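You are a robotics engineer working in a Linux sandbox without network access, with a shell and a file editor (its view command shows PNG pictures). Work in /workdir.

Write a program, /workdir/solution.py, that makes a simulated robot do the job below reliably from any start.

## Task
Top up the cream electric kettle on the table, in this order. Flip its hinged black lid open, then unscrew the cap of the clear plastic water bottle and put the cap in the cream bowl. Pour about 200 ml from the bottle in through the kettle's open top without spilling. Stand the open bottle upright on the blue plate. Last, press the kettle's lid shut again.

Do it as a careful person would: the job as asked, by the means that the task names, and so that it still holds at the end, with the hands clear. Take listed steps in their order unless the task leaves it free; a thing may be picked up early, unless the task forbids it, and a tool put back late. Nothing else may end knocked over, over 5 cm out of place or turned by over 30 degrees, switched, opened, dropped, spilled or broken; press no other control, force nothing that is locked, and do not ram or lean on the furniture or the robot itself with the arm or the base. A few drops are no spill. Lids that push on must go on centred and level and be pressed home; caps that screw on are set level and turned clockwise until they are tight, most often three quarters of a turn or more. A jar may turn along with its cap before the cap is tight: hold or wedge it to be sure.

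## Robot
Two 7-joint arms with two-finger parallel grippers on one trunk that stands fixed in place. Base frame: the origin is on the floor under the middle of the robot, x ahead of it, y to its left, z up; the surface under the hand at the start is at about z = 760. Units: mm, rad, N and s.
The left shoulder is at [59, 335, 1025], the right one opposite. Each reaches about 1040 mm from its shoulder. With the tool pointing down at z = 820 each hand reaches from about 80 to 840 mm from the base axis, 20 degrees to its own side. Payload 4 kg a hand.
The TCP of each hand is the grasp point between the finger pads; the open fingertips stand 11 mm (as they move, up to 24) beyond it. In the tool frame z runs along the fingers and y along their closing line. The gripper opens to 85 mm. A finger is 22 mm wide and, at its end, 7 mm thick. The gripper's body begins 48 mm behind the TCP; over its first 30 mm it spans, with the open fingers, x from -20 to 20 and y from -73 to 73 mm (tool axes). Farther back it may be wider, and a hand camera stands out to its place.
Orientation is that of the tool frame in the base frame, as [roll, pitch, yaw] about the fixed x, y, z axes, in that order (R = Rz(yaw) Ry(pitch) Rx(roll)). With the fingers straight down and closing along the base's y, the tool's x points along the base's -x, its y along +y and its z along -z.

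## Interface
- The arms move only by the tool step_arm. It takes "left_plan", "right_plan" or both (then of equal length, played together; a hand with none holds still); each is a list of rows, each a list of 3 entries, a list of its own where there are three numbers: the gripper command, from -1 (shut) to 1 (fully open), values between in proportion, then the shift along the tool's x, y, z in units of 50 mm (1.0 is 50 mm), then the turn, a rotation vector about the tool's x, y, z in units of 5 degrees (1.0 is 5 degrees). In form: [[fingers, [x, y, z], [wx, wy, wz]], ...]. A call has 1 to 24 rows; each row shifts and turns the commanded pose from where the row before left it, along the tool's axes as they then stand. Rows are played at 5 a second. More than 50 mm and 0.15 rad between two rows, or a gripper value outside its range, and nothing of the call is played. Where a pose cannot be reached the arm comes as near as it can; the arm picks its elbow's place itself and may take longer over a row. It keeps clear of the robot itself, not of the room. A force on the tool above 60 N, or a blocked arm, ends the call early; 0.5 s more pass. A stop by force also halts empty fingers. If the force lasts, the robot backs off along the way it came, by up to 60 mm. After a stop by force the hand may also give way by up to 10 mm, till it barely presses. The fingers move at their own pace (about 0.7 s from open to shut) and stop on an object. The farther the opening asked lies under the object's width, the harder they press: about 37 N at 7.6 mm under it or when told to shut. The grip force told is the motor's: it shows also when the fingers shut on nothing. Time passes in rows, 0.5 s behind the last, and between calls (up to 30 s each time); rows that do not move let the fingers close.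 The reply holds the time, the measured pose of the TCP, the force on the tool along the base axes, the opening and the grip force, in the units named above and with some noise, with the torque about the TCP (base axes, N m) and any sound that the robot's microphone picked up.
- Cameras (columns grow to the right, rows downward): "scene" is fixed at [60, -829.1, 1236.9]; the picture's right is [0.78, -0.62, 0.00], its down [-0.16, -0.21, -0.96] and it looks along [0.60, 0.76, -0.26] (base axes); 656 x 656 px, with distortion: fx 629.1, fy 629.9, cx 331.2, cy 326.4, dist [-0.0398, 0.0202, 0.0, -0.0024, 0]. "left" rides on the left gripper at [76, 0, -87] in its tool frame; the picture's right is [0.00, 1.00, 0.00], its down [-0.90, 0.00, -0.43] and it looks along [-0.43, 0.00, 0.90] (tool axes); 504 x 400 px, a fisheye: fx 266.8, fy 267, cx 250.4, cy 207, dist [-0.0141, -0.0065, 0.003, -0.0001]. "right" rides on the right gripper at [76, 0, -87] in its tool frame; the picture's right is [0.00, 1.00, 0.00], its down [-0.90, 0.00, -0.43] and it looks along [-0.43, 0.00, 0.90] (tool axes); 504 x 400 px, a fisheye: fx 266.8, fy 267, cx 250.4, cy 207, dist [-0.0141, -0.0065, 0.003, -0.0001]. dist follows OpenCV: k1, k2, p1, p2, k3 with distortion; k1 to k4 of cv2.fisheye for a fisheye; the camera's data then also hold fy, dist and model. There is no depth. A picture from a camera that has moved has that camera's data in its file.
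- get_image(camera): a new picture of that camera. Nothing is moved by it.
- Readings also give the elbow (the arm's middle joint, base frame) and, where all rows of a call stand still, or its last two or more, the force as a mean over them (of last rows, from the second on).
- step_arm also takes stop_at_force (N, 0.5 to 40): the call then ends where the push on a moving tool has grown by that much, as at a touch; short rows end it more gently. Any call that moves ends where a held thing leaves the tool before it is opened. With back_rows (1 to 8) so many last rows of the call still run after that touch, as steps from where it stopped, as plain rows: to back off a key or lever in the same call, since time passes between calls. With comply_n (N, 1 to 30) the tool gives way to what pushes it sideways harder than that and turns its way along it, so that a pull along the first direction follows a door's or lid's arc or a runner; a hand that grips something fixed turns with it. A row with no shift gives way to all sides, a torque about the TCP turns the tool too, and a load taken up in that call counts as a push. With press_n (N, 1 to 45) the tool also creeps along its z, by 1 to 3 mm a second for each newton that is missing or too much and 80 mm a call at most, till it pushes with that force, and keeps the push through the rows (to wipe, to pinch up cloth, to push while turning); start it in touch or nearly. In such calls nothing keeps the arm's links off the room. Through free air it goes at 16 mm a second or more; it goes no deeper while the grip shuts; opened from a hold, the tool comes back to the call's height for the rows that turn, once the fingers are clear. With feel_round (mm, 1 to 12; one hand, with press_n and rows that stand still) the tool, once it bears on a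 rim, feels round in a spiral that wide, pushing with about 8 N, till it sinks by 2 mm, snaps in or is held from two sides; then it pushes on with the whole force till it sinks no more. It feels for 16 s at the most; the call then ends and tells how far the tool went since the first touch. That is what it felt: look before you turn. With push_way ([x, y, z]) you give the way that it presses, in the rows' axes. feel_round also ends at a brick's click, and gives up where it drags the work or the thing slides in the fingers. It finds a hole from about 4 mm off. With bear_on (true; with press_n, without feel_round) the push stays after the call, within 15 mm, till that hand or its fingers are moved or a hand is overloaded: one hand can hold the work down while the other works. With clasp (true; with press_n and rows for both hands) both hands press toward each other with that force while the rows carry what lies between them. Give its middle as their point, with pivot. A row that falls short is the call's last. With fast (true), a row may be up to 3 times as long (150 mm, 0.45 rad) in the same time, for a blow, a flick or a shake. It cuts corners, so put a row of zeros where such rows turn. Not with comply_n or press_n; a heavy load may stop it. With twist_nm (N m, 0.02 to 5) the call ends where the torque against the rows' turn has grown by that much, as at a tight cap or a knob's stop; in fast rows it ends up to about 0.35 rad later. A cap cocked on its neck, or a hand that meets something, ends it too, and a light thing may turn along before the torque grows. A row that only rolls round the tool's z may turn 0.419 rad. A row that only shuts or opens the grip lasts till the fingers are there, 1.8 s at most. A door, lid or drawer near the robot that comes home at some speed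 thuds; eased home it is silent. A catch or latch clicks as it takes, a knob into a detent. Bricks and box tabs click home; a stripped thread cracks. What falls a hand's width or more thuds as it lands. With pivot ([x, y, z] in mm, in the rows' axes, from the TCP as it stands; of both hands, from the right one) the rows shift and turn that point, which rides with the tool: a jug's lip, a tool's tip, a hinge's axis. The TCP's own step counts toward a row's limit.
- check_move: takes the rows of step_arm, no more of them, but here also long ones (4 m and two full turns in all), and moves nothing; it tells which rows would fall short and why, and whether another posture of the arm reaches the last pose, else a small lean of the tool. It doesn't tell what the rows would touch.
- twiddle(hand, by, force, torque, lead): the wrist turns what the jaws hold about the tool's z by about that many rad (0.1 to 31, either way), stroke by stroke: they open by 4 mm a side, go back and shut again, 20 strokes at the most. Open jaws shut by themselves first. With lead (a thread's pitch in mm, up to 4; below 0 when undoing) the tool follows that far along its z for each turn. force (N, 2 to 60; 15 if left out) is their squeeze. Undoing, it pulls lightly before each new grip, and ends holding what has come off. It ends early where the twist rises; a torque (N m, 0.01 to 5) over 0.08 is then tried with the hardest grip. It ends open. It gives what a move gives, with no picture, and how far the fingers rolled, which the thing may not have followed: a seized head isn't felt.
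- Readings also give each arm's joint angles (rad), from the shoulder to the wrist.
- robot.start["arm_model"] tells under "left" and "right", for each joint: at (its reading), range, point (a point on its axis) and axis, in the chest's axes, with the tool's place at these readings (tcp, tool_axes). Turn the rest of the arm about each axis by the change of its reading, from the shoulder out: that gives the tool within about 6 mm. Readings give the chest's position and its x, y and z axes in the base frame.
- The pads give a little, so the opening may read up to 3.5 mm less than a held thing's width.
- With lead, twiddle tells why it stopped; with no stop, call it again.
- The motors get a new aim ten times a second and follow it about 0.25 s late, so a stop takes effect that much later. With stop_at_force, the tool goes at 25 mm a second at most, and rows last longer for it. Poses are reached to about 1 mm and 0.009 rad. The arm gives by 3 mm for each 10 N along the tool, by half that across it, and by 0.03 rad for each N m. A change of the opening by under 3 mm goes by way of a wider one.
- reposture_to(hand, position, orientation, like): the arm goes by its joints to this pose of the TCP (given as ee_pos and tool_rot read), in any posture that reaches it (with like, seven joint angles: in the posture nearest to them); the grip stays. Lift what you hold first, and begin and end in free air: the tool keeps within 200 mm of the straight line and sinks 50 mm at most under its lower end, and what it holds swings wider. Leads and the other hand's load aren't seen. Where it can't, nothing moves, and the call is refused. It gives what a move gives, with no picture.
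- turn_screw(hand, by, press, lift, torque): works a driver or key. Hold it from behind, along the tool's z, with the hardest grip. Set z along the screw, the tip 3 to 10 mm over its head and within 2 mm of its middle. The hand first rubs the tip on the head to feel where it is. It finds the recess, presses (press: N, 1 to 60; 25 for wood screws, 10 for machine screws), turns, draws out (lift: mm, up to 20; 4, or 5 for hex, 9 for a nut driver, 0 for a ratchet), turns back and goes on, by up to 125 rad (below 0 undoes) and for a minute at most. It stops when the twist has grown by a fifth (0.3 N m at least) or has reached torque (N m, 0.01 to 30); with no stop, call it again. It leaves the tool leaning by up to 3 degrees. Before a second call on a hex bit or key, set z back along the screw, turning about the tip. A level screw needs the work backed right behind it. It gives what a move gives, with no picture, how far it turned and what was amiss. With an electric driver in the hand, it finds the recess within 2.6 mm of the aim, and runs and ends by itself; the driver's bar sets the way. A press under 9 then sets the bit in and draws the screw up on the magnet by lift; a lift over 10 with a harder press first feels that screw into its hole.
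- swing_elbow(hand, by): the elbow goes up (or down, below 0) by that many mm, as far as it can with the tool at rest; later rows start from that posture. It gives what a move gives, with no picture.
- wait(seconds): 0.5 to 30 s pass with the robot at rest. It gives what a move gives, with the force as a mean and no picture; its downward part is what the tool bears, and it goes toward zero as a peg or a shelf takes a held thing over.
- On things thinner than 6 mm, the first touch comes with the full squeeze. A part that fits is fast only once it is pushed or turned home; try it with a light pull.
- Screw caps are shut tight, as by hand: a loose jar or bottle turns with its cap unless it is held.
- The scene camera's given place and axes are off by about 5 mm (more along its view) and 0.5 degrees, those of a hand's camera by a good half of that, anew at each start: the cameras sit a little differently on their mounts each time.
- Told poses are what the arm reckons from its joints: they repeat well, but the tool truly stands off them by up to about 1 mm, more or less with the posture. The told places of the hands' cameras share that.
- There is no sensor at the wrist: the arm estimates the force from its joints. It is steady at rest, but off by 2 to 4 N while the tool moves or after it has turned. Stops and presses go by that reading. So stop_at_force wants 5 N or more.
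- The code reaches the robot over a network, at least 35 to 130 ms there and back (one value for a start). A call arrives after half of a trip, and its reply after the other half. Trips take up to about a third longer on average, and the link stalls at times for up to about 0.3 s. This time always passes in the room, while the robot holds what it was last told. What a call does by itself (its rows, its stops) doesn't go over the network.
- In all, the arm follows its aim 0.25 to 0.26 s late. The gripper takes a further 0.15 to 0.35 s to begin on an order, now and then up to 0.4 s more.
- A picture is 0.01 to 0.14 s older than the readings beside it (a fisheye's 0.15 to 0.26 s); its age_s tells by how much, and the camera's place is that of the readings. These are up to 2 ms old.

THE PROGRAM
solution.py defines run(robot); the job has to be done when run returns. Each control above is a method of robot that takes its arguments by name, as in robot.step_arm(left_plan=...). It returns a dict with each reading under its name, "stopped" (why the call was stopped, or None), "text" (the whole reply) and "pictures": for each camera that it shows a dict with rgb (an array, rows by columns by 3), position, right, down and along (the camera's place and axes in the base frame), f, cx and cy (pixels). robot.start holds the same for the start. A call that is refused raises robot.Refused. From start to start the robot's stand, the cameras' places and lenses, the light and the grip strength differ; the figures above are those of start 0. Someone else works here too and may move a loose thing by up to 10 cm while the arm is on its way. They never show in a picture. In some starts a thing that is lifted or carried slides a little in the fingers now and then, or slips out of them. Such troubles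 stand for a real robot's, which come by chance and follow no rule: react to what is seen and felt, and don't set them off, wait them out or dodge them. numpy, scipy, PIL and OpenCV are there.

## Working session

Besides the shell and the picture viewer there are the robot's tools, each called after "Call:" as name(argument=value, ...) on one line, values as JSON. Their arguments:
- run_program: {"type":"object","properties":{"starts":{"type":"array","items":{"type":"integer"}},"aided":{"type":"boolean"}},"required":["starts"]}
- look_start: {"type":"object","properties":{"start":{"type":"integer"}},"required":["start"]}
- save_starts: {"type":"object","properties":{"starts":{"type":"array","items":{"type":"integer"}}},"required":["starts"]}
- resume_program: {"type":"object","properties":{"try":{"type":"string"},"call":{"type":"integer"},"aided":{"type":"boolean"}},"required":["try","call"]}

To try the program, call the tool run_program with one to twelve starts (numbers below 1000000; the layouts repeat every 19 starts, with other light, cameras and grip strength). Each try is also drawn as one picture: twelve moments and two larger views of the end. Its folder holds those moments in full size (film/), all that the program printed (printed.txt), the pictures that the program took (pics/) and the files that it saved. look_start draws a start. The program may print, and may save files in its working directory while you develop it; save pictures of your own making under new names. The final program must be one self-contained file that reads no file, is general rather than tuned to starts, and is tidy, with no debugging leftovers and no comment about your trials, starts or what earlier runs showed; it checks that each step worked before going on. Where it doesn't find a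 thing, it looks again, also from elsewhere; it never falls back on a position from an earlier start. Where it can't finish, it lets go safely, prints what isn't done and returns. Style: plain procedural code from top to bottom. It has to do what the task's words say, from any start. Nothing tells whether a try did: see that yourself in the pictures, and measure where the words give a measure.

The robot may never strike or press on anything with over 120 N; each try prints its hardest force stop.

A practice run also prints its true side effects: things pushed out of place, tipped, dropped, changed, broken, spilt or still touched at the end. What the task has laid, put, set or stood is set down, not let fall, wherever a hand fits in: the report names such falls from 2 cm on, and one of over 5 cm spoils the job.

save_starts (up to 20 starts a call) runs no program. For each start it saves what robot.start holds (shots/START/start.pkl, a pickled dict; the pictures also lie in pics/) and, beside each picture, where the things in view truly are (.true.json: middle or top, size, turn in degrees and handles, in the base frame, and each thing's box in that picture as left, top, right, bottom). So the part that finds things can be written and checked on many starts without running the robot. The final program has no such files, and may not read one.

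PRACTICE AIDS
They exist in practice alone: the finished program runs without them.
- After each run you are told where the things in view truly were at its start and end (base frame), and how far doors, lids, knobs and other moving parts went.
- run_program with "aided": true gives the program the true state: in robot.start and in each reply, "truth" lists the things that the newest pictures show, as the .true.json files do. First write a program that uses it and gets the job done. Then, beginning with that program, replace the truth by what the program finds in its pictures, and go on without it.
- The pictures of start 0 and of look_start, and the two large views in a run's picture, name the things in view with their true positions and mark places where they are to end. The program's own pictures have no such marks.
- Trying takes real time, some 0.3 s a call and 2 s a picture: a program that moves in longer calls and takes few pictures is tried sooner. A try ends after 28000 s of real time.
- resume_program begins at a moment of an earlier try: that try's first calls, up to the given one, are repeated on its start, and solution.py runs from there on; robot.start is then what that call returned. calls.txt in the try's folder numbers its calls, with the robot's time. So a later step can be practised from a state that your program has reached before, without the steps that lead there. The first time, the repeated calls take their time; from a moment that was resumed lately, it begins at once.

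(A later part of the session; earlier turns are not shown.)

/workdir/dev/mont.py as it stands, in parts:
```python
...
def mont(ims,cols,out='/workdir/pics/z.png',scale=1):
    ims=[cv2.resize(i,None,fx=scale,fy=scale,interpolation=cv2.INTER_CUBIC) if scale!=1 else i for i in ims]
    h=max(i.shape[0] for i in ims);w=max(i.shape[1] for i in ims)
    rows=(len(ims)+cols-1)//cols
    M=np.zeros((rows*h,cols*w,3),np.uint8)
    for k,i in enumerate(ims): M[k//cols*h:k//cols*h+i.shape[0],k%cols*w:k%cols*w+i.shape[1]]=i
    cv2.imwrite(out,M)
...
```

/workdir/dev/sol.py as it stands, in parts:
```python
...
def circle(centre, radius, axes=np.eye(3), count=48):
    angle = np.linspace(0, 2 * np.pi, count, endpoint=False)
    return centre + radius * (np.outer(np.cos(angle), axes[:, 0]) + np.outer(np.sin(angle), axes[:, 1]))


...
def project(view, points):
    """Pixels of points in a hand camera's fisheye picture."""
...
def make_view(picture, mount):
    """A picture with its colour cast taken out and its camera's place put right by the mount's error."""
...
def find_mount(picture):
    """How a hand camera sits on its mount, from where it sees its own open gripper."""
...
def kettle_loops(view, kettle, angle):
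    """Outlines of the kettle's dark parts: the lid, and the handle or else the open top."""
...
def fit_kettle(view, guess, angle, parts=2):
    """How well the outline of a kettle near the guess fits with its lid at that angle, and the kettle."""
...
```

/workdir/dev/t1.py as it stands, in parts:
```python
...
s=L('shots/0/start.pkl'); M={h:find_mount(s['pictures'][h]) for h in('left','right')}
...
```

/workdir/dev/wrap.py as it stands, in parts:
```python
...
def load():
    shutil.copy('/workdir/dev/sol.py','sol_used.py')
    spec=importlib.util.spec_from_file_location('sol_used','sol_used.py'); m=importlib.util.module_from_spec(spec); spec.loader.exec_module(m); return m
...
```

```bash
cd /workdir; sed -n 420,760p dev/sol.py
```

```text
def find_yellow(view, shape, z, slack):
    """Middles of upright yellow things of that shape which lie at about the level z."""
    found = []
    for hull in yellow_patches(view):
        guess = place_by_width(view, hull)
        way = unit(guess - view.position)
        if abs(guess[2] - z) > 10 + slack + 0.25 * abs(view.position[2] - z):
            continue
        if way[2] < -0.3:
            guess = view.position + way * (z - view.position[2]) / way[2]
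        middle = fit_yellow(view, hull, shape, at_height(guess, z), np.array([30, 30, slack]), np.eye(3))
        if middle is not None and middle[0] > NEAREST and all(apart(middle, other) > 25 for other in found):
            found.append(middle)
    return found


def find_bottle(view, capped):
    """The middle of the foot of the standing bottle, or None."""
    if capped:
        found = find_yellow(view, SEALED_SHAPE, TABLE + SEALED_HEIGHT, 0.3)
    else:
        found = find_yellow(view, RING_SHAPE, TABLE + RING_HEIGHT, 5)
    return found[0] - (SEALED_HEIGHT if capped else RING_HEIGHT) * Z if found else None


def find_cap(view):
    """The middle of the loose cap, or None."""
    found = find_yellow(view, CAP_SHAPE, TABLE + 10, 2)
    return found[0] if found else None


def find_ring(view, expected, axes):
    """The middle of the open bottle's ring near an expected place, or None."""
    for hull in yellow_patches(view):
        guess = place_by_width(view, hull)
        if np.linalg.norm(guess - expected) < 50:
            ring = fit_yellow(view, hull, RING_SHAPE, guess, 30, axes)
            if ring is not None:
                return ring
    return None


def water_level(view, foot, up):
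    """The height of the water in the upright bottle, from where its far wall turns bluish; or None."""
    away = unit(np.cross(up, np.cross(foot - view.position, up)))
    height, angle = np.meshgrid(np.arange(175, 45, -0.5), np.radians(np.arange(-30, 31, 3)), indexing="ij")
    radius = np.interp(height, PROFILE_HEIGHT, PROFILE_RADIUS)[..., None]
    wall = (foot + height[..., None] * up
            + radius * (np.cos(angle)[..., None] * away + np.sin(angle)[..., None] * np.cross(up, away)))
    tint = np.median(sample(np.clip(blueness(view), -0.1, 0.15), project(view, wall)), axis=1)
    span = 14
    rise = [np.mean(tint[i:i + span]) - np.median(tint[i - span:i]) for i in range(span, len(tint) - span)]
    best = int(np.argmax(rise))
    return height[best + span, 0] if rise[best] > 0.02 else None


# ---------------------------------------------------------------- moving

def pose(job, hand):
    axes = Rotation.from_euler("xyz", job.reading[hand + "_tool_rot"]).as_matrix()
    return np.array(job.reading[hand + "_ee_pos"]), axes


def plan(job, hand, path):
    """The rows that take a hand through a list of poses, one row each."""
    steps = zip([pose(job, hand)] + path, path)
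    return {hand + "_plan": [
        [job.fingers[hand], (axes.T @ (goal - position) / 50).tolist(), (twist_between(axes, goal_axes) / 5).tolist()]
        for (position, axes), (goal, goal_axes) in steps]}


def in_reach(job, hand, path):
    return "fall short" not in job.robot.check_move(**plan(job, hand, path))["text"]


def follow(job, hand, path, step=45, swing=8, touch=None):
    """Lead a hand through a list of poses, by at most so many mm and degrees a row.

    With touch it stops where it meets a push of so many newtons, and tells whether it did.
    """
    while path:
        poses = [pose(job, hand)]
        for goal, goal_axes in path:
            position, axes = poses[-1]
            twist = twist_between(axes, goal_axes)
            count = int(max(np.linalg.norm(goal - position) / step, np.linalg.norm(twist) / swing)) + 1
            poses += [(position + (goal - position) * share, axes @ turn(twist, share))
                      for share in np.arange(1, count + 1) / count]
        now, path = poses[1:25], poses[25:]
        job.reading = job.robot.step_arm(**plan(job, hand, now), **({"stop_at_force": touch} if touch else {}))
        check_holds(job)
        if job.reading["stopped"] and touch:
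            return True
        if job.reading["stopped"] or np.linalg.norm(pose(job, hand)[0] - now[-1][0]) > (40 if path else 10):
            raise Trouble(f"the {hand} hand did not get through: {job.reading['stopped'] or 'out of reach'}")
    return False


def check_holds(job):
    for hand, name in job.held.items():
        if name and job.reading[hand + "_finger_gap"] < 18:
            job.held[hand] = None
            raise Trouble(f"the {name} has left the {hand} hand")


def shift(job, hand, offset, step=20, touch=None):
    position, axes = pose(job, hand)
    return follow(job, hand, [(position + offset, axes)], step, touch=touch)


def route(job, hand, goal, goal_axes):
    """A path over everything on the table to a pose, turning the way round that the wrist allows."""
    position, axes = pose(job, hand)
    (heading, pitch), (last_heading, last_pitch) = heading_and_pitch(axes), heading_and_pitch(goal_axes)
    hanging = [[heading, 90], [last_heading, 90]] if abs(last_heading - heading) > 45 else []
    corners = np.array([[heading, pitch], *hanging, [last_heading, last_pitch]])
    turned = np.cumsum(np.r_[0, np.linalg.norm(np.diff(corners, axis=0), axis=1) + 1e-6])
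    first, last = (at_height(point, max(point[2], TRAVEL_HEIGHT)) for point in (position, goal))
    count = int(max(turned[-1] / 23, apart(first, last) / 130)) + 1
    path = [eased(hand, first, axes)]
    for share in np.arange(1, count + 1) / count:
        angles = [np.interp(share * turned[-1], turned, corners[:, i]) for i in (0, 1)]
        path.append(eased(hand, first + share * (last - first), tool_axes(*angles)))
    return path + [(goal, goal_axes)]


def travel(job, hand, goal, goal_axes):
    position, axes = pose(job, hand)
    if np.linalg.norm(goal - position) > 4 or np.linalg.norm(twist_between(axes, goal_axes)) > 2:
        follow(job, hand, route(job, hand, goal, goal_axes))


def to_lookout(job, hand, number=0):
    x, y, heading = LOOKOUTS[hand][number]
    travel(job, hand, np.array([x, y, LOOKOUT_HEIGHT]), tool_axes(heading, LOOKOUT_PITCH))


def set_fingers(job, hand, gap):
    job.fingers[hand] = float(np.clip(gap / 42.5 - 1, -1, 1))
    job.reading = job.robot.step_arm(**{hand + "_plan": [[job.fingers[hand], [0, 0, 0], [0, 0, 0]]]})


def grip(job, hand, name, width, gap=0):
    set_fingers(job, hand, gap)
    if abs(job.reading[hand + "_finger_gap"] - width) > 5:
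        set_fingers(job, hand, width + 21)
        raise Trouble(f"the {hand} hand missed the {name}")
    job.held[hand] = name


def release(job, hand, gap):
    job.held[hand] = None
    set_fingers(job, hand, gap)


def lower(job, hand, goal, axes):
    """Lower what a hand holds till it stands; True if that is with the tool at about the goal's height."""
    if not follow(job, hand, [(goal + 12 * Z, axes)], 12, touch=12):
        for _ in range(2):
            touched = follow(job, hand, [(goal - 9 * Z, axes)], 3, touch=6)
            if not touched or pose(job, hand)[0][2] < goal[2] + 3:
                break
        return touched and pose(job, hand)[0][2] < goal[2] + 6
    return False


# ---------------------------------------------------------------- looking

def look(job, hand):
    job.reading = job.robot.wait(seconds=0.5)
    check_holds(job)
    return make_view(job.robot.get_image(camera=hand)["pictures"][hand], job.mounts[hand])


def spot(job, view, name):
    """Look for a thing in a view. If it is there, note its place and return True."""
    if name == "kettle":
        place = find_kettle(view, job.places.get(name), job.lid)
    elif name == "bottle":
        place = find_bottle(view, job.capped)
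    else:
        place = {"cap": find_cap, "bowl": find_bowl, "plate": find_plate}[name](view)
    if place is not None:
        job.places[name] = place
    return place is not None


def stays(job, view, name, slack):
    """Whether a view shows a thing within the slack of where it was last seen."""
    before = job.places[name]
    return spot(job, view, name) and np.linalg.norm(job.places[name] - before) < slack


def search(job, hand, name):
    """Find a thing from where the hand is, or else from one of its lookouts."""
    if spot(job, look(job, hand), name):
        return
    for number in range(len(LOOKOUTS[hand])):
        to_lookout(job, hand, number)
        if spot(job, look(job, hand), name):
            return
    raise Trouble(f"the {name} is nowhere to be seen")


def close_in(job, hand, name, make_way):
    """Close in on a thing along the poses that make_way gives, with a look before each stage.

    If the thing has been moved meanwhile, the hand draws back and starts anew.
    """
    for _ in range(6):
        planned, way, passed = job.places[name], make_way(job), []
        travel(job, hand, *way[0])
        for position, axes in way[1:]:
            passed.append(pose(job, hand))
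            if not stays(job, look(job, hand), name, 15):
                break
            follow(job, hand, [(position + at_height(job.places[name] - planned, 0), axes)], 20, 5)
        else:
            return
        follow(job, hand, passed[::-1], 30)
        search(job, hand, name)
    raise Trouble(f"the {name} can't be kept in sight")


def survey(job):
    """Learn how the hand cameras sit, and where the things are."""
    for hand in LOOKOUTS:
        mount = find_mount(job.robot.start["pictures"][hand])
        for number in range(len(LOOKOUTS[hand])):
            if mount is None:
                to_lookout(job, hand, number)
                mount = find_mount(job.robot.get_image(camera=hand)["pictures"][hand])
        if mount is not None:
            job.mounts[hand] = mount
        to_lookout(job, hand)
    for hand, names in (("right", ("bowl", "plate", "bottle")), ("left", ("kettle",))):
        view = look(job, hand)
        for name in names:
            if not spot(job, view, name):
                search(job, hand, name)
        to_lookout(job, hand)


def room_at(job, point, names):
    """The free space between a point and the nearest of these things."""
    radii = {"kettle": 115, "bowl": BOWL_RADIUS, "plate": PLATE_RADIUS, "bottle": 75}
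    return min(apart(point, job.places[name]) - radii[name] for name in names)


def free_spot(job, near, names, suits=lambda point: True):
    """The nearest spot on the table that suits and has room from these things."""
    for distance in range(0, 200, 10):
        for point in circle(at_height(near, TABLE), distance):
            if room_at(job, point, names) > 50 and suits(point):
                return point
    raise Trouble("there is no free spot on the table")


# ---------------------------------------------------------------- the lid

def knob_way(job):
    return [knob_pose(job.places["kettle"], job.lid, standoff) for standoff in (105, 48, 13)]


def to_watch(job):
    """Bring the right camera to where it faces the kettle's spout and open lid, high over the bottle."""
    kettle = job.places["kettle"]
    heading = kettle[2] - 15
    travel(job, "right", at_height(kettle, TRAVEL_HEIGHT + 20) - 280 * toward(heading), tool_axes(heading, 40))


def swing_lid(job, angle):
    """Take the lid by its knob, swing it to that angle, let go and see that it stays."""
    if job.lid_in_doubt:
        to_watch(job)
        job.lid = 0 if find_kettle(look(job, "right"), job.places["kettle"], LID_OPEN) is None else LID_OPEN
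    to_lookout(job, "right")
    if job.lid == angle:
        return
    set_fingers(job, "left", 45)
    close_in(job, "left", "kettle", knob_way)
    job.lid_in_doubt = True
    grip(job, "left", "knob", KNOB_WIDTH, KNOB_WIDTH - 10)
    (hinge, axes), (position, tool) = lid_frame(job.places["kettle"], 0), pose(job, "left")
    swing = angle - job.lid - 2 * np.sign(angle - job.lid)
    turns = [turn(axes[:, 1], swing * share) for share in np.sin(np.linspace(0, np.pi / 2, 25)[1:]) ** 2]
    follow(job, "left", [(hinge + matrix @ (position - hinge), matrix @ tool) for matrix in turns])
    pressed = angle > 0 or shift(job, "left", -12 * Z, 2, touch=8)
    job.lid = angle
    release(job, "left", 45)
    follow(job, "left", knob_way(job)[1::-1], 20)
    if not (pressed and stays(job, look(job, "left"), "kettle", 25)):
        raise Trouble("the lid has not stayed " + ("open" if angle else "shut"))
    job.lid_in_doubt = False


def open_lid(job):
    swing_lid(job, LID_OPEN)


def shut_lid(job):
    swing_lid(job, 0)


# ---------------------------------------------------------------- the bottle

def side_headings(job, foot):
    """Headings along which the level left hand has room at a bottle's place, the best first."""
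    def room(heading):
        knuckles, wrist = (foot - behind * toward(heading) for behind in (45, WRIST_BEHIND + 50))
        return min(off_line(job.places["kettle"], knuckles, wrist) - 140,
                   off_line(job.places["bowl"], knuckles, wrist) - 95)

    straight = bearing(foot - SHOULDER["left"])
    headings = [heading for heading in straight + np.arange(-50, 56, 5) if room(heading) > 0]
    return sorted(headings, key=lambda heading: 0.5 * abs(heading - straight) - min(room(heading), 40))


def way_in(point, heading):
    return [(point - behind * toward(heading) + over * Z, tool_axes(heading, pitch))
            for behind, over, pitch in BOTTLE_WAY]


def bottle_way(job):
    for heading in side_headings(job, job.places["bottle"]):
        way = way_in(job.places["bottle"] + HOLD_HEIGHT * Z, heading)
        if in_reach(job, "left", route(job, "left", *way[0]) + way[1:]):
            return way
    raise Trouble("the bottle is out of reach")


def hold_bottle(job):
    """Take the standing bottle from the side, unless the left hand has it already."""
    if job.held["left"] is None:
        to_lookout(job, "right")
        set_fingers(job, "left", 85)
        close_in(job, "left", "bottle", bottle_way)
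        grip(job, "left", "bottle", BOTTLE_WIDTH)
        position, axes = pose(job, "left")
        job.ring = np.array([job.places["bottle"][2] + RING_HEIGHT - position[2], 0, 0])
```

```bash
cd /workdir; sed -n 760,1060p dev/sol.py
```

```text
def held_bottle(job):
    """The foot of the held bottle and the way up along it."""
    position, axes = pose(job, "left")
    up = axes @ unit(job.ring)
    return position + axes @ job.ring - RING_HEIGHT * up, up


def see_grasp(job):
    """Note how the open bottle now sits in the fingers, and return the view."""
    for _ in range(3):
        view = look(job, "left")
        position, axes = pose(job, "left")
        ring = find_ring(view, position + axes @ job.ring, axes[:, [1, 2, 0]])
        if ring is not None:
            job.ring = axes.T @ (ring - position) * [1, 0, 1]
            return view
    raise Trouble("the bottle's neck is not to be seen")


def bottle_pose(job, mouth, heading, tilt=0):
    """The left tool's pose that has the bottle's mouth at a point, tilted to the left of the heading."""
    axes = turn(toward(heading), -tilt) @ tool_axes(heading, -np.degrees(np.arctan2(job.ring[2], job.ring[0])))
    return mouth - axes @ (job.ring + (BOTTLE_HEIGHT - RING_HEIGHT) * unit(job.ring)), axes


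def carrying_path(job, goal, heading):
    """A low path for the upright bottle that ends with its foot at the goal."""
    foot, now = held_bottle(job)[0], heading_and_pitch(pose(job, "left")[1])[0]
    height = max(goal[2], TABLE + 10)
    for name, radius, top in (("plate", PLATE_RADIUS, PLATE_HEIGHT), ("bowl", BOWL_RADIUS, BOWL_HEIGHT)):
        if off_line(job.places[name], foot, goal) < radius + 45:
            height = max(height, TABLE + top + 12)
    feet = [(at_height(foot, height), now), (at_height(goal, height), heading), (goal, heading)]
    return [bottle_pose(job, point + BOTTLE_HEIGHT * Z, way) for point, way in feet]


def carry_over(job, goal):
    """Carry the upright bottle to just over a place."""
    for heading in side_headings(job, goal):
        path = carrying_path(job, goal + 20 * Z, heading)
        if in_reach(job, "left", path + [bottle_pose(job, goal + BOTTLE_HEIGHT * Z, heading)]):
            follow(job, "left", path, 20, 4)
            return
    raise Trouble("the place for the bottle is out of reach")


def lower_bottle(job, goal):
    """Lower the bottle onto a place under it; True if it stands there."""
    if not job.capped:
        see_grasp(job)
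    heading = heading_and_pitch(pose(job, "left")[1])[0]
    job.places["bottle"] = goal
    return lower(job, "left", *bottle_pose(job, goal + BOTTLE_HEIGHT * Z, heading))


def leave_bottle(job):
    release(job, "left", 85)
    position, axes = pose(job, "left")
    follow(job, "left", way_in(position, heading_and_pitch(axes)[0])[-2:0:-1], 15, 5)


def move_bottle(job, goal):
    carry_over(job, goal)
    if not lower_bottle(job, goal):
        raise Trouble("the bottle does not stand on the table")


# ---------------------------------------------------------------- the cap

def cap_way(job):
    top = job.places["bottle"] + CAP_TOP * Z
    return [(top + over * Z, leaned("right", top + over * Z, tool_axes(-90, 90))) for over in (100, 45, 9)]


def cap_in_reach(foot):
    return wrist_distance("right", foot + (CAP_TOP + 45) * Z, tool_axes(0, 90)) < WRIST_REACH


def unscrew_cap(job):
    if not job.capped:
        return
    hold_bottle(job)
    if not cap_in_reach(job.places["bottle"]):
        move_bottle(job, free_spot(job, job.places["bottle"], ("kettle", "bowl", "plate"),
                                   lambda point: cap_in_reach(point + 10 * unit(point - SHOULDER["right"]))))
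    set_fingers(job, "right", 45)
    close_in(job, "right", "bottle", cap_way)
    for _ in range(3):
        job.reading = job.robot.twiddle(hand="right", by=-12, force=25, lead=-3, torque=2.0)
        if "come off" in job.reading["text"]:
            break
    else:
        raise Trouble("the cap has not come off")
    job.fingers["right"], job.held["right"] = -1.0, "cap"
    try:
        shift(job, "right", 40 * Z, 10)
    finally:
        expected = job.places["bottle"] + RING_HEIGHT * Z
        ring = find_ring(look(job, "left"), expected, np.eye(3))
        job.capped = ring is None or abs(ring[2] - expected[2]) > 6
    if job.capped:
        raise Trouble("the bottle's neck is not free")


def way_down(place, heights):
    """Poses of the right hand at these heights over a place."""
    heading = min(bearing(place - SHOULDER["right"]) + 150, 170)
    points = [at_height(place, TABLE + height) for height in heights]
    return [(point, leaned("right", point, tool_axes(heading, 90))) for point in points]


def pick_up_cap(job):
    set_fingers(job, "right", 60)
    close_in(job, "right", "cap", lambda job: way_down(job.places["cap"], (240, 130, 70, 50)))
    shift(job, "right", at_height(np.zeros(2), job.places["cap"][2] + 17 - pose(job, "right")[0][2]), 4, touch=6)
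    grip(job, "right", "cap", 2 * CAP_RADIUS)


def lay_cap(job, floor):
    """Lay the cap down on what is under it at that height, and rise; True if it was laid."""
    position, axes = pose(job, "right")
    laid = lower(job, "right", at_height(position, floor + 23), axes)
    if laid:
        release(job, "right", 42)
    follow(job, "right", [(at_height(position, TABLE + 200), axes)], 25)
    return laid


def cap_in_bowl(job):
    search(job, "right", "bowl")
    search(job, "right", "cap")
    return apart(job.places["cap"], job.places["bowl"]) < BOWL_RADIUS - 20


def put_cap_in_bowl(job):
    if job.held["right"] is None:
        if cap_in_bowl(job):
            return
        pick_up_cap(job)
    for _ in range(3):
        close_in(job, "right", "bowl", lambda job: way_down(job.places["bowl"], (260, 160, 100)))
        if lay_cap(job, TABLE + BOWL_FLOOR):
            break
    if job.held["right"] or not cap_in_bowl(job):
        raise Trouble("the cap is not in the bowl")


# ---------------------------------------------------------------- pouring

def pour_pose(job, heading, tilt):
    short, over = (np.interp(tilt, POUR_TILT, table) for table in (POUR_SHORT, POUR_OVER))
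    mouth = at_height(job.places["kettle"], TABLE + RIM_HEIGHT + over) - short * toward(heading + 90)
    return bottle_pose(job, mouth, heading, tilt)


def tip(job, heading, start, end, swing):
    tilts = np.linspace(start, end, int(abs(end - start) / swing) + 2)[1:]
    follow(job, "left", [pour_pose(job, heading, tilt) for tilt in tilts])


def watch_kettle(job):
    for _ in range(3):
        to_watch(job)
        if stays(job, look(job, "right"), "kettle", 50):
            return
        search(job, "right", "kettle")
    raise Trouble("the open kettle can't be kept in sight")


def come_to_kettle(job):
    """Carry the bottle up beside the kettle's spout, and return the hand's heading there."""
    for offset in (0, 10, -10, 20, -20, 30, -30, 40):
        heading = job.places["kettle"][2] - 90 + offset
        foot = at_height(job.places["kettle"], TABLE + RIM_HEIGHT + POUR_OVER[0] - BOTTLE_HEIGHT)
        path = carrying_path(job, foot - POUR_SHORT[0] * toward(heading + 90), heading)
        if in_reach(job, "left", path + [pour_pose(job, heading, tilt) for tilt in POUR_TILT]):
            follow(job, "left", path, 20, 4)
            return heading
    raise Trouble("the kettle is out of reach")


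def water_left(job):
    for _ in range(3):
        view = see_grasp(job)
        level = water_level(view, *held_bottle(job))
        if level is not None:
            return volume_upright(level)
    raise Trouble("the water's level is not to be seen")


def pour_down_to(job, heading, volume, goal):
    """Tip the bottle over the kettle till about the goal is left in it, unless the kettle is gone."""
    onset, last = tilt_keeping(volume), tilt_keeping(goal - POUR_LAG_ML)
    dry = min(onset - 14, 62)
    try:
        tip(job, heading, 0, dry, 4)
        see_grasp(job)
        if stays(job, look(job, "right"), "kettle", 15):
            tip(job, heading, dry, onset - 3, 2)
            tip(job, heading, onset - 3, last, 0.7)
            job.reading = job.robot.wait(seconds=4.5)
    finally:
        if job.held["left"]:
            tip(job, heading, np.degrees(np.arccos(np.clip(held_bottle(job)[1][2], -1, 1))), 0, 4)


def pour(job):
    for _ in range(5):
        hold_bottle(job)
        volume = water_left(job)
        job.full = job.full or volume
        if job.full - volume > POUR_ML - 20:
            print(f"Poured about {job.full - volume:.0f} ml.")
            return
        watch_kettle(job)
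        heading = come_to_kettle(job)
        see_grasp(job)
        if stays(job, look(job, "right"), "kettle", 15):
            pour_down_to(job, heading, volume, job.full - POUR_ML)
    raise Trouble("too little has been poured")


def on_plate(job):
    return apart(job.places["bottle"], job.places["plate"]) < PLATE_RADIUS - 55


def stand_bottle(job):
    to_lookout(job, "right")
    search(job, "right", "plate")
    if job.held["left"] is None:
        search(job, "left", "bottle")
        if on_plate(job):
            return
        hold_bottle(job)
    for _ in range(4):
        carry_over(job, job.places["plate"] + PLATE_FLOOR * Z)
        if stays(job, look(job, "right"), "plate", 15):
            if lower_bottle(job, job.places["plate"] + PLATE_FLOOR * Z):
                leave_bottle(job)
                break
        search(job, "right", "plate")
    if job.held["left"] or not (spot(job, look(job, "left"), "bottle") and on_plate(job)):
        raise Trouble("the bottle does not stand on the plate")


# ---------------------------------------------------------------- the job

def let_go(job):
    """Set down what the hands hold and draw them back to their places of rest."""
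    if job.held["right"]:
        spot_for_cap = free_spot(job, job.places["bottle"], ("kettle", "bowl", "plate", "bottle"),
                                 lambda point: point[1] < job.places["bottle"][1] - 100)
        travel(job, "right", *way_down(spot_for_cap, [100])[0])
        lay_cap(job, TABLE)
    to_lookout(job, "right")
    if job.held["left"] == "bottle":
        foot = held_bottle(job)[0]
        if foot[2] > job.places["bottle"][2] + 5 or apart(foot, job.places["bottle"]) > 10:
            move_bottle(job, free_spot(job, foot, ("kettle", "bowl", "plate")))
    release(job, "left", 85)
    position, axes = pose(job, "left")
    if position[2] < TABLE + BOTTLE_HEIGHT - 20:
        leave_bottle(job)
    elif position[2] < TRAVEL_HEIGHT - 60:
        shift(job, "left", -50 * axes[:, 2])
    to_lookout(job, "left")


def attempt(job, step):
    try:
        step(job)
        return True
    except (Trouble, job.robot.Refused) as trouble:
        print("Trouble:", trouble)
        return False


def run(robot):
    job = SimpleNamespace(
        robot=robot, reading=robot.start, mounts={hand: np.zeros(6) for hand in LOOKOUTS},
        fingers={hand: 1.0 for hand in LOOKOUTS}, held={hand: None for hand in LOOKOUTS},
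        places={}, lid=0, lid_in_doubt=False, capped=True, ring=None, full=None)
    steps = [("find the things", survey), ("open the kettle's lid", open_lid), ("unscrew the cap", unscrew_cap),
             ("put the cap in the bowl", put_cap_in_bowl), ("pour the water", pour),
             ("stand the bottle on the plate", stand_bottle), ("press the lid shut", shut_lid),
             ("clear the hands", let_go)]
    for number, (_, step) in enumerate(steps):
        for _ in range(3):
            if attempt(job, step):
                break
            attempt(job, let_go)
        else:
            print("Not done:", "; ".join(name for name, _ in steps[number:]))
            return
    print("The kettle is topped up.")
```

```bash
cd /workdir; cat dev/mont.py; cat runs/010_start1/printed.txt | head -30; grep -n "put_cap\|twiddle\|unscrew" runs/010_start1/log.txt | cut -c1-330 | head -30
```

```text
import sys,cv2,numpy as np,pickle,glob,os
def load(f):
    if f.endswith('.pkl'): return pickle.load(open(f,'rb'))['pic']['rgb'][:,:,::-1].copy()
    return cv2.imread(f)
def mont(ims,cols,out='/workdir/pics/z.png',scale=1):
    ims=[cv2.resize(i,None,fx=scale,fy=scale,interpolation=cv2.INTER_CUBIC) if scale!=1 else i for i in ims]
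    h=max(i.shape[0] for i in ims);w=max(i.shape[1] for i in ims)
    rows=(len(ims)+cols-1)//cols
    M=np.zeros((rows*h,cols*w,3),np.uint8)
    for k,i in enumerate(ims): M[k//cols*h:k//cols*h+i.shape[0],k%cols*w:k%cols*w+i.shape[1]]=i
    cv2.imwrite(out,M)
if __name__=='__main__':
    cols=int(sys.argv[1]);scale=float(sys.argv[2]);ims=[]
    for f in sys.argv[3:]:
        i=load(f);cv2.putText(i,os.path.basename(f)[:-4],(5,15),0,0.5,(0,255,255),1);ims.append(i)
    mont(ims,cols,scale=scale)
Trouble: the right hand did not get through: out of reach
Trouble: there is no free spot on the table
Trouble: the right hand did not get through: out of reach
Trouble: there is no free spot on the table
Trouble: the right hand did not get through: out of reach
Trouble: there is no free spot on the table
Not done: put the cap in the bowl; pour the water; stand the bottle on the plate; press the lid shut; clear the hands
real 111 s
35:21 t=32.6 unscrew_cap/hold_bottle/set_fingers L 1 p [ 568.9  360.3 1051.9] F [-0.2  1.8  0. ] gap 85.2 el [ 298  602 1240] q [ 1.2  1.7 -1. ]  
36:23 t=38.0 unscrew_cap/hold_bottle/close_in L 24 p [ 480.1  156.7 1130.4] F [-0.7 -0.9  1.4] gap 85.2 el [ 223  335 1413] q [ 1.2  1.7 -0.9]  
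37:24 t=42.3 unscrew_cap/hold_bottle/close_in L 17 p [ 424.4   27.2 1034.9] F [-0.6 -1.3  2.8] gap 85.2 el [  76  339 1445] q [ 2.2  0.1 -0.1]  
38:26   pic v026_l unscrew_cap/hold_bottle/close_in
40:27 t=46.1 unscrew_cap/hold_bottle/close_in L 6 p [468.8  -7.6 948. ] F [-0.4 -0.6  2.6] gap 85.2 el [ 160  205 1414] q [ 2.4 -0.6 -0.3]  
41:29   pic v029_l unscrew_cap/hold_bottle/close_in
43:30 t=48.6 unscrew_cap/hold_bottle/close_in L 4 p [496.3 -31.4 889.3] F [-1.2 -1.9  2.1] gap 85.2 el [ 238  100 1328] q [ 2.4 -1.1 -0.3]  
44:32   pic v032_l unscrew_cap/hold_bottle/close_in
46:33 t=51.6 unscrew_cap/hold_bottle/close_in L 6 p [514.5 -47.1 874.2] F [-0.5 -2.4  2.4] gap 85.2 el [ 316   24 1160] q [ 2.3 -1.9 -0.3]  
47:35   pic v035_l unscrew_cap/hold_bottle/close_in
49:36 t=53.8 unscrew_cap/hold_bottle/close_in L 2 p [541.6 -71.1 874.7] F [-1.1 -1.7  2.3] gap 85.2 el [ 313   27 1172] q [ 2.2 -1.8 -0.3]  
51:38 t=57.0 unscrew_cap/set_fingers R 1 p [ 429.8 -350.  1199.9] F [-2.6  0.9  0.1] gap 45.2 el [  53 -338 1445] q [1.4 1.5 2.9]  
52:39 t=62.3 unscrew_cap/close_in R 24 p [ 502.  -171.5 1155. ] F [-3.7 -1.2  1. ] gap 45.2 el [ 199 -226 1408] q [ 1.   1.8 -0. ]  
53:40 t=65.9 unscrew_cap/close_in R 15 p [ 541.5  -70.2 1078.4] F [-3.1  2.6  2.3] gap 45.2 el [ 235 -128 1350] q [ 1.   1.7 -1.7]  
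54:42   pic v042_r unscrew_cap/close_in
56:43 t=68.2 unscrew_cap/close_in R 3 p [ 540.6  -69.  1021.9] F [-1.5  3.2  2.4] gap 45.2 el [ 230 -117 1346] q [ 1.1  1.5 -1.7]  
57:45   pic v045_r unscrew_cap/close_in
59:46 t=70.3 unscrew_cap/close_in R 2 p [539.7 -70.9 985.7] F [-3.6  0.6  1.4] gap 45.2 el [ 230 -105 1337] q [ 1.2  1.4 -1.7]  
60:47 t=82.9 unscrew_cap R 0 p [539.8 -71.  993.9] F [ 0.2  0.1 -1.3] gap 31.2 el [ 320 -291 1353] q [1.2 1.4 3.1] it has come off its thread and is still held ['fingers rolled: -5.411', 'strokes: 2']
61:48 t=84.5 unscrew_cap/shift R 5 p [ 539.8  -71.  1033. ] F [-0.2 -0.5 -1.8] gap 31.2 el [ 319 -294 1355] q [1.1 1.5 3.1]  
62:50   pic v050_l unscrew_cap
65:       attempt unscrew_cap True
66:51 t=87.7 put_cap_in_bowl/close_in R 24 p [ 534.2  -79.7 1129.3] F [ 0.   1.3 -1.1] gap 31.2 el [ 389 -316 1287] q [0.8 2.1 3.1]  ['right hand out of reach, approached as far as the arm can: row 6 (row 6: joint 6, 7 at its end (1 is at the shoulder); short by 4.0 mm and 0.105 rad)']
67:       attempt put_cap_in_bowl False
69:52 t=88.7 put_cap_in_bowl/close_in R 24 p [ 531.9  -79.8 1129.3] F [ 2.2 -1.2 -2.2] gap 31.2 el [ 389 -317 1287] q [0.8 2.1 3.1]  ['right hand out of reach, approached as far as the arm can: row 2 (row 2: joint 6, 7 at its end (1 is at the shoulder); short by 4.0 mm and 0.122 rad)']
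70:       attempt put_cap_in_bowl False
72:53 t=89.7 put_cap_in_bowl/close_in R 24 p [ 530.7  -80.6 1128.9] F [ 0.1 -2.  -1.1] gap 31.2 el [ 392 -322 1284] q [0.8 2.1 3.1]  ['right hand out of reach, approached as far as the arm can: row 2 (row 2: joint 6, 7 at its end (1 is at the shoulder); short by 4.0 mm and 0.122 rad)']
73:       attempt put_cap_in_bowl False
```

```bash
cd /workdir; cat dev/t1.py; ls runs/010_start0 | tr '\n' ' '; python3 - <<'E'
import pickle
from PIL import Image
import numpy as np
ims=[pickle.load(open('runs/010_start0/%s.pkl'%n,'rb'))['pic']['rgb'] for n in ('v020_l','v101_r')]
Image.fromarray(np.hstack(ims)).resize((2016,800)).save('pics/z.png')
E
```

```text
import sys,time; sys.path.insert(0,'/workdir/dev')
from sol import *; import pickle,sol,glob
from mont import mont
np.set_printoptions(precision=1,suppress=True,linewidth=200)
def L(f): return pickle.load(open(f,'rb'))
s=L('shots/0/start.pkl'); M={h:find_mount(s['pictures'][h]) for h in('left','right')}
f0=sol.fit_kettle; log=[]
def fk(*a):
    o=f0(*a); log.append('%.2f'%o[0]); return o
sol.fit_kettle=fk; ims=[]
for f in sorted(glob.glob('runs/003_start0/l_*.pkl')+glob.glob('runs/006_start0/r_[tu]*.pkl')+['runs/009_start0/v%s.pkl'%n for n in('006_l','068_l','078_l','081_l','084_l','004_r')]):
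    d=L(f); h='left' if '/l_' in f or '_l.' in f else 'right'; v=make_view(d['pic'],M[h]); t=time.time(); log.clear()
    a=82 if 'open' in f or '006_s' in f else 0
    k=find_kettle(v,np.array([620,130,90.]),a); l=list(log); log.clear()
    print(f[5:],k,l,find_kettle(v,None,a),sorted(log)[::-1][:4],'%.1fs'%(time.time()-t))
    if 'open' in f or 'k50' in f or 'r_t0' in f:
        im=cv2.resize(d['pic']['rgb'][:,:,::-1].copy(),None,fx=1.5,fy=1.5)
        for q in project(v,np.concatenate(kettle_loops(v,np.array([620,130,90.]),a))): cv2.circle(im,tuple(((q+0.5)*1.5).astype(int)),1,(0,0,255),-1)
        ims.append(im)
mont(ims,2)
__pycache__ calls.txt film film.png log.txt pics printed.txt sol_used.py solution.py start.pkl v004_r.pkl v006_l.pkl v010_l.pkl v013_l.pkl v020_l.pkl v026_r.pkl v033_l.pkl v036_l.pkl v039_l.pkl v042_l.pkl v049_r.pkl v052_r.pkl v057_l.pkl v060_r.pkl v063_r.pkl v070_r.pkl v072_r.pkl v074_l.pkl v077_r.pkl v081_l.pkl v083_r.pkl v086_l.pkl v088_r.pkl v094_l.pkl v097_r.pkl v101_r.pkl v103_r.pkl v105_r.pkl v108_r.pkl v111_r.pkl v114_r.pkl v119_r.pkl v125_r.pkl v129_r.pkl v131_r.pkl v133_r.pkl v136_r.pkl v139_r.pkl v143_r.pkl v145_r.pkl v148_r.pkl v151_r.pkl v154_r.pkl v157_r.pkl 
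```

View /workdir/pics/z.png

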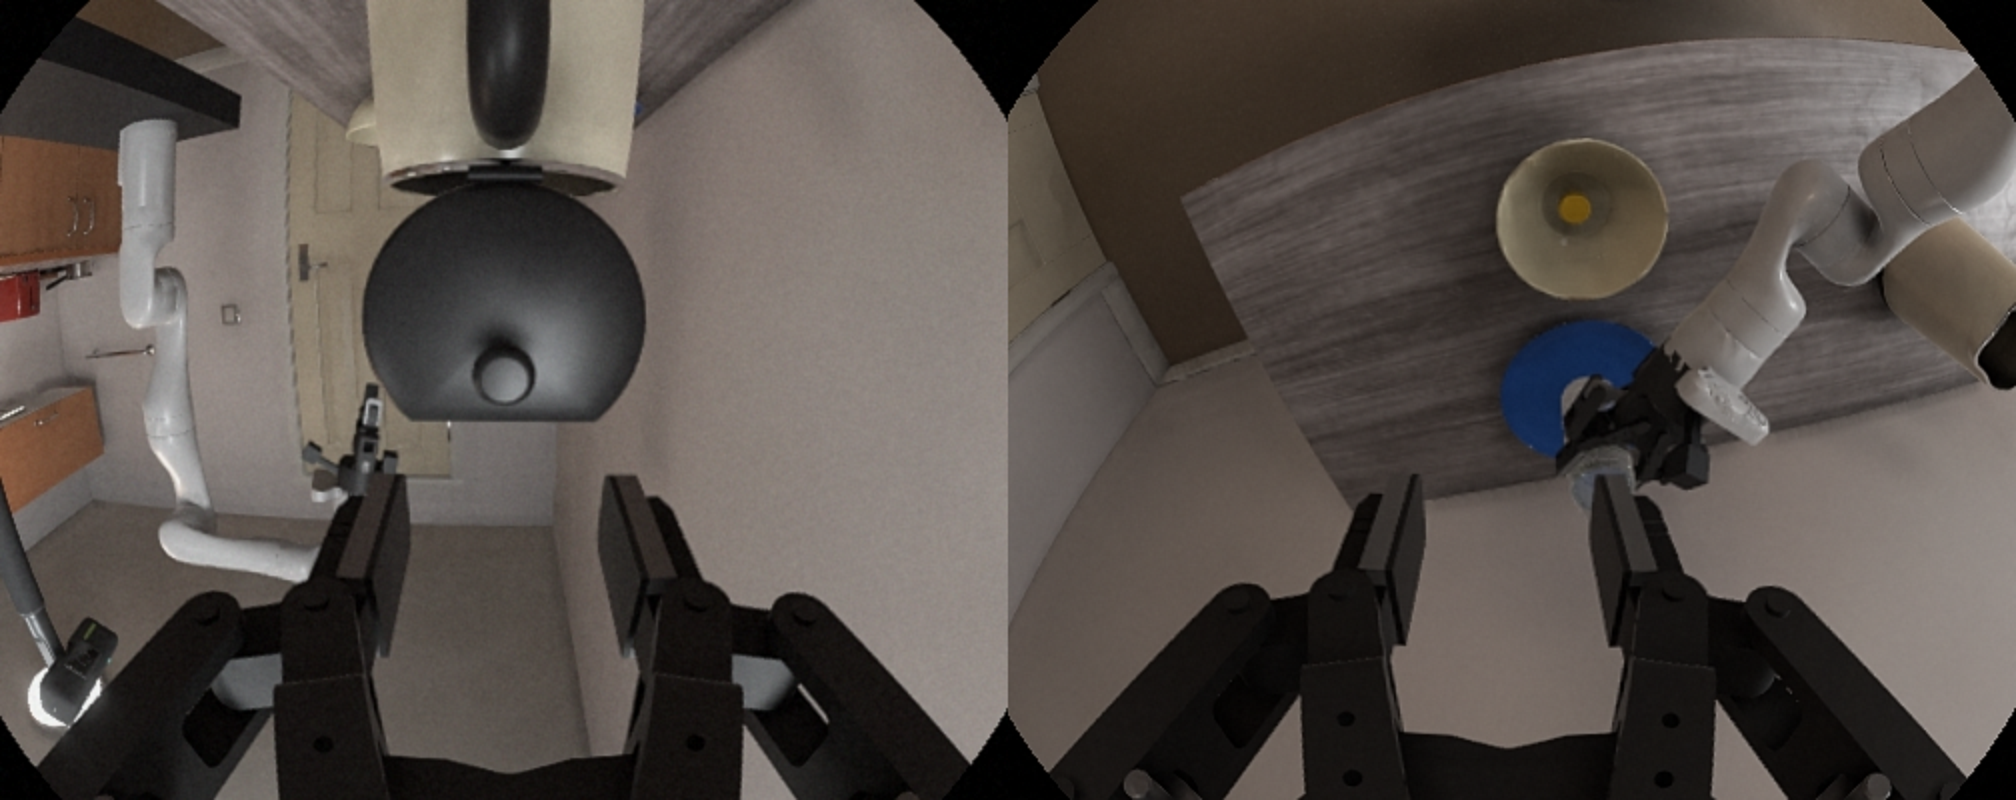

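```bash
cd /workdir; cat > dev/t3.py <<'E'
import sys,time; sys.path.insert(0,'/workdir/dev')
from sol import *; import pickle,sol,glob
from mont import mont
np.set_printoptions(precision=1,suppress=True,linewidth=200)
def L(f): return pickle.load(open(f,'rb'))
ims=[]
for f in ['010_start0/v020_l','010_start1/v020_l','010_start0/v026_r']:
    s=L('runs/'+f.split('/')[0]+'/start.pkl'); h='left' if f.endswith('l') else 'right'; M=find_mount(s['pictures'][h])
    d=L('runs/'+f+'.pkl'); v=make_view(d['pic'],M)
    print([t for t in d['truth'] if 'kettle' in t['name']])
    k=np.array([620,130,90.]) if 'start0' in f else np.array([570,180,90.])
    im=cv2.resize(d['pic']['rgb'][:,:,::-1].copy(),None,fx=3,fy=3)
    sh,kf=fit_kettle(v,k,82,1); print(sh,kf)
    for kk,c in ((k,(0,0,255)),(kf,(0,255,0))):
      for q in project(v,np.concatenate(kettle_loops(v,kk,82))): cv2.circle(im,tuple(((q+0.5)*3).astype(int)),2,c,-1)
    ims.append(im[100:750,450:1100])
mont(ims,3)
E
python3 dev/t3.py; grep -n "fit_kettle\|spot kettle" runs/010_start1/log.txt | head -20
```

```text
[{'name': 'electric kettle lid', 'centre': [620.0, 184.0, 1016.0], 'handles': [[620.0, 205.0, 1036.0]], 'moves': 'turns', 'axis': [-1.0, 0.0, 0.0], 'pivot': [620.0, 192.0, 959.0], 'now': 82.0, 'shut_open': [0.0, 82.0]}, {'name': 'electric kettle', 'centre': [620.0, 162.0, 858.0], 'size': [219.0, 156.0, 196.0], 'yaw': 90.0, 'tilt': 0, 'foot_top_z': [760.0, 956.0], 'handles': [[620.0, 255.0, 873.0]]}, {'name': 'electric kettle switch', 'centre': [717.0, 186.0, 782.0], 'handles': [[721.0, 188.0, 786.0]], 'moves': 'turns', 'axis': [-0.5, 0.87, 0.0], 'pivot': [683.0, 166.0, 782.0], 'now': 0.0, 'shut_open': [0.0, 14.0]}]
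0.48717948717948717 [620.5 127.7  90. ]
[{'name': 'electric kettle lid', 'centre': [570.0, 233.0, 1016.0], 'handles': [[570.0, 254.0, 1036.0]], 'moves': 'turns', 'axis': [-1.0, 0.0, 0.0], 'pivot': [570.0, 241.0, 959.0], 'now': 82.0, 'shut_open': [0.0, 82.0]}, {'name': 'electric kettle', 'centre': [570.0, 211.0, 858.0], 'size': [219.0, 156.0, 196.0], 'yaw': 90.0, 'tilt': 0, 'foot_top_z': [760.0, 956.0], 'handles': [[570.0, 305.0, 873.0]]}, {'name': 'electric kettle switch', 'centre': [667.0, 235.0, 782.0], 'handles': [[671.0, 238.0, 786.0]], 'moves': 'turns', 'axis': [-0.5, 0.87, 0.0], 'pivot': [633.0, 216.0, 782.0], 'now': 0.0, 'shut_open': [0.0, 14.0]}]
0.9743589743589743 [569.4 179.7  90. ]
[{'name': 'electric kettle lid', 'centre': [620.0, 184.0, 1016.0], 'handles': [[620.0, 205.0, 1036.0]], 'moves': 'turns', 'axis': [-1.0, 0.0, 0.0], 'pivot': [620.0, 192.0, 959.0], 'now': 82.0, 'shut_open': [0.0, 82.0]}, {'name': 'electric kettle', 'centre': [620.0, 162.0, 858.0], 'size': [219.0, 156.0, 196.0], 'yaw': 90.0, 'tilt': 0, 'foot_top_z': [760.0, 956.0], 'handles': [[620.0, 255.0, 873.0]]}]
1.0 [619.2 126.6  90.1]
10:       fit_kettle [568.7 181.5 -73.9] share 0.51
11:       fit_kettle [569.  179.9  89. ] share 0.83
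12:       fit_kettle [569.  179.9  89. ] share 0.83
13:       fit_kettle [569.1 182.  252.5] share 0.46
14:       spot kettle [569.  179.9  89. ] 0
19:       fit_kettle [569.7 181.2  89.9] share 0.83
20:       spot kettle [569.7 181.2  89.9] 0
23:       fit_kettle [569.5 181.4  90. ] share 0.84
24:       spot kettle [569.5 181.4  90. ] 0
32:       fit_kettle [569.4 179.7  90. ] share 0.97
33:       spot kettle [569.4 179.7  90. ] 82.0
```

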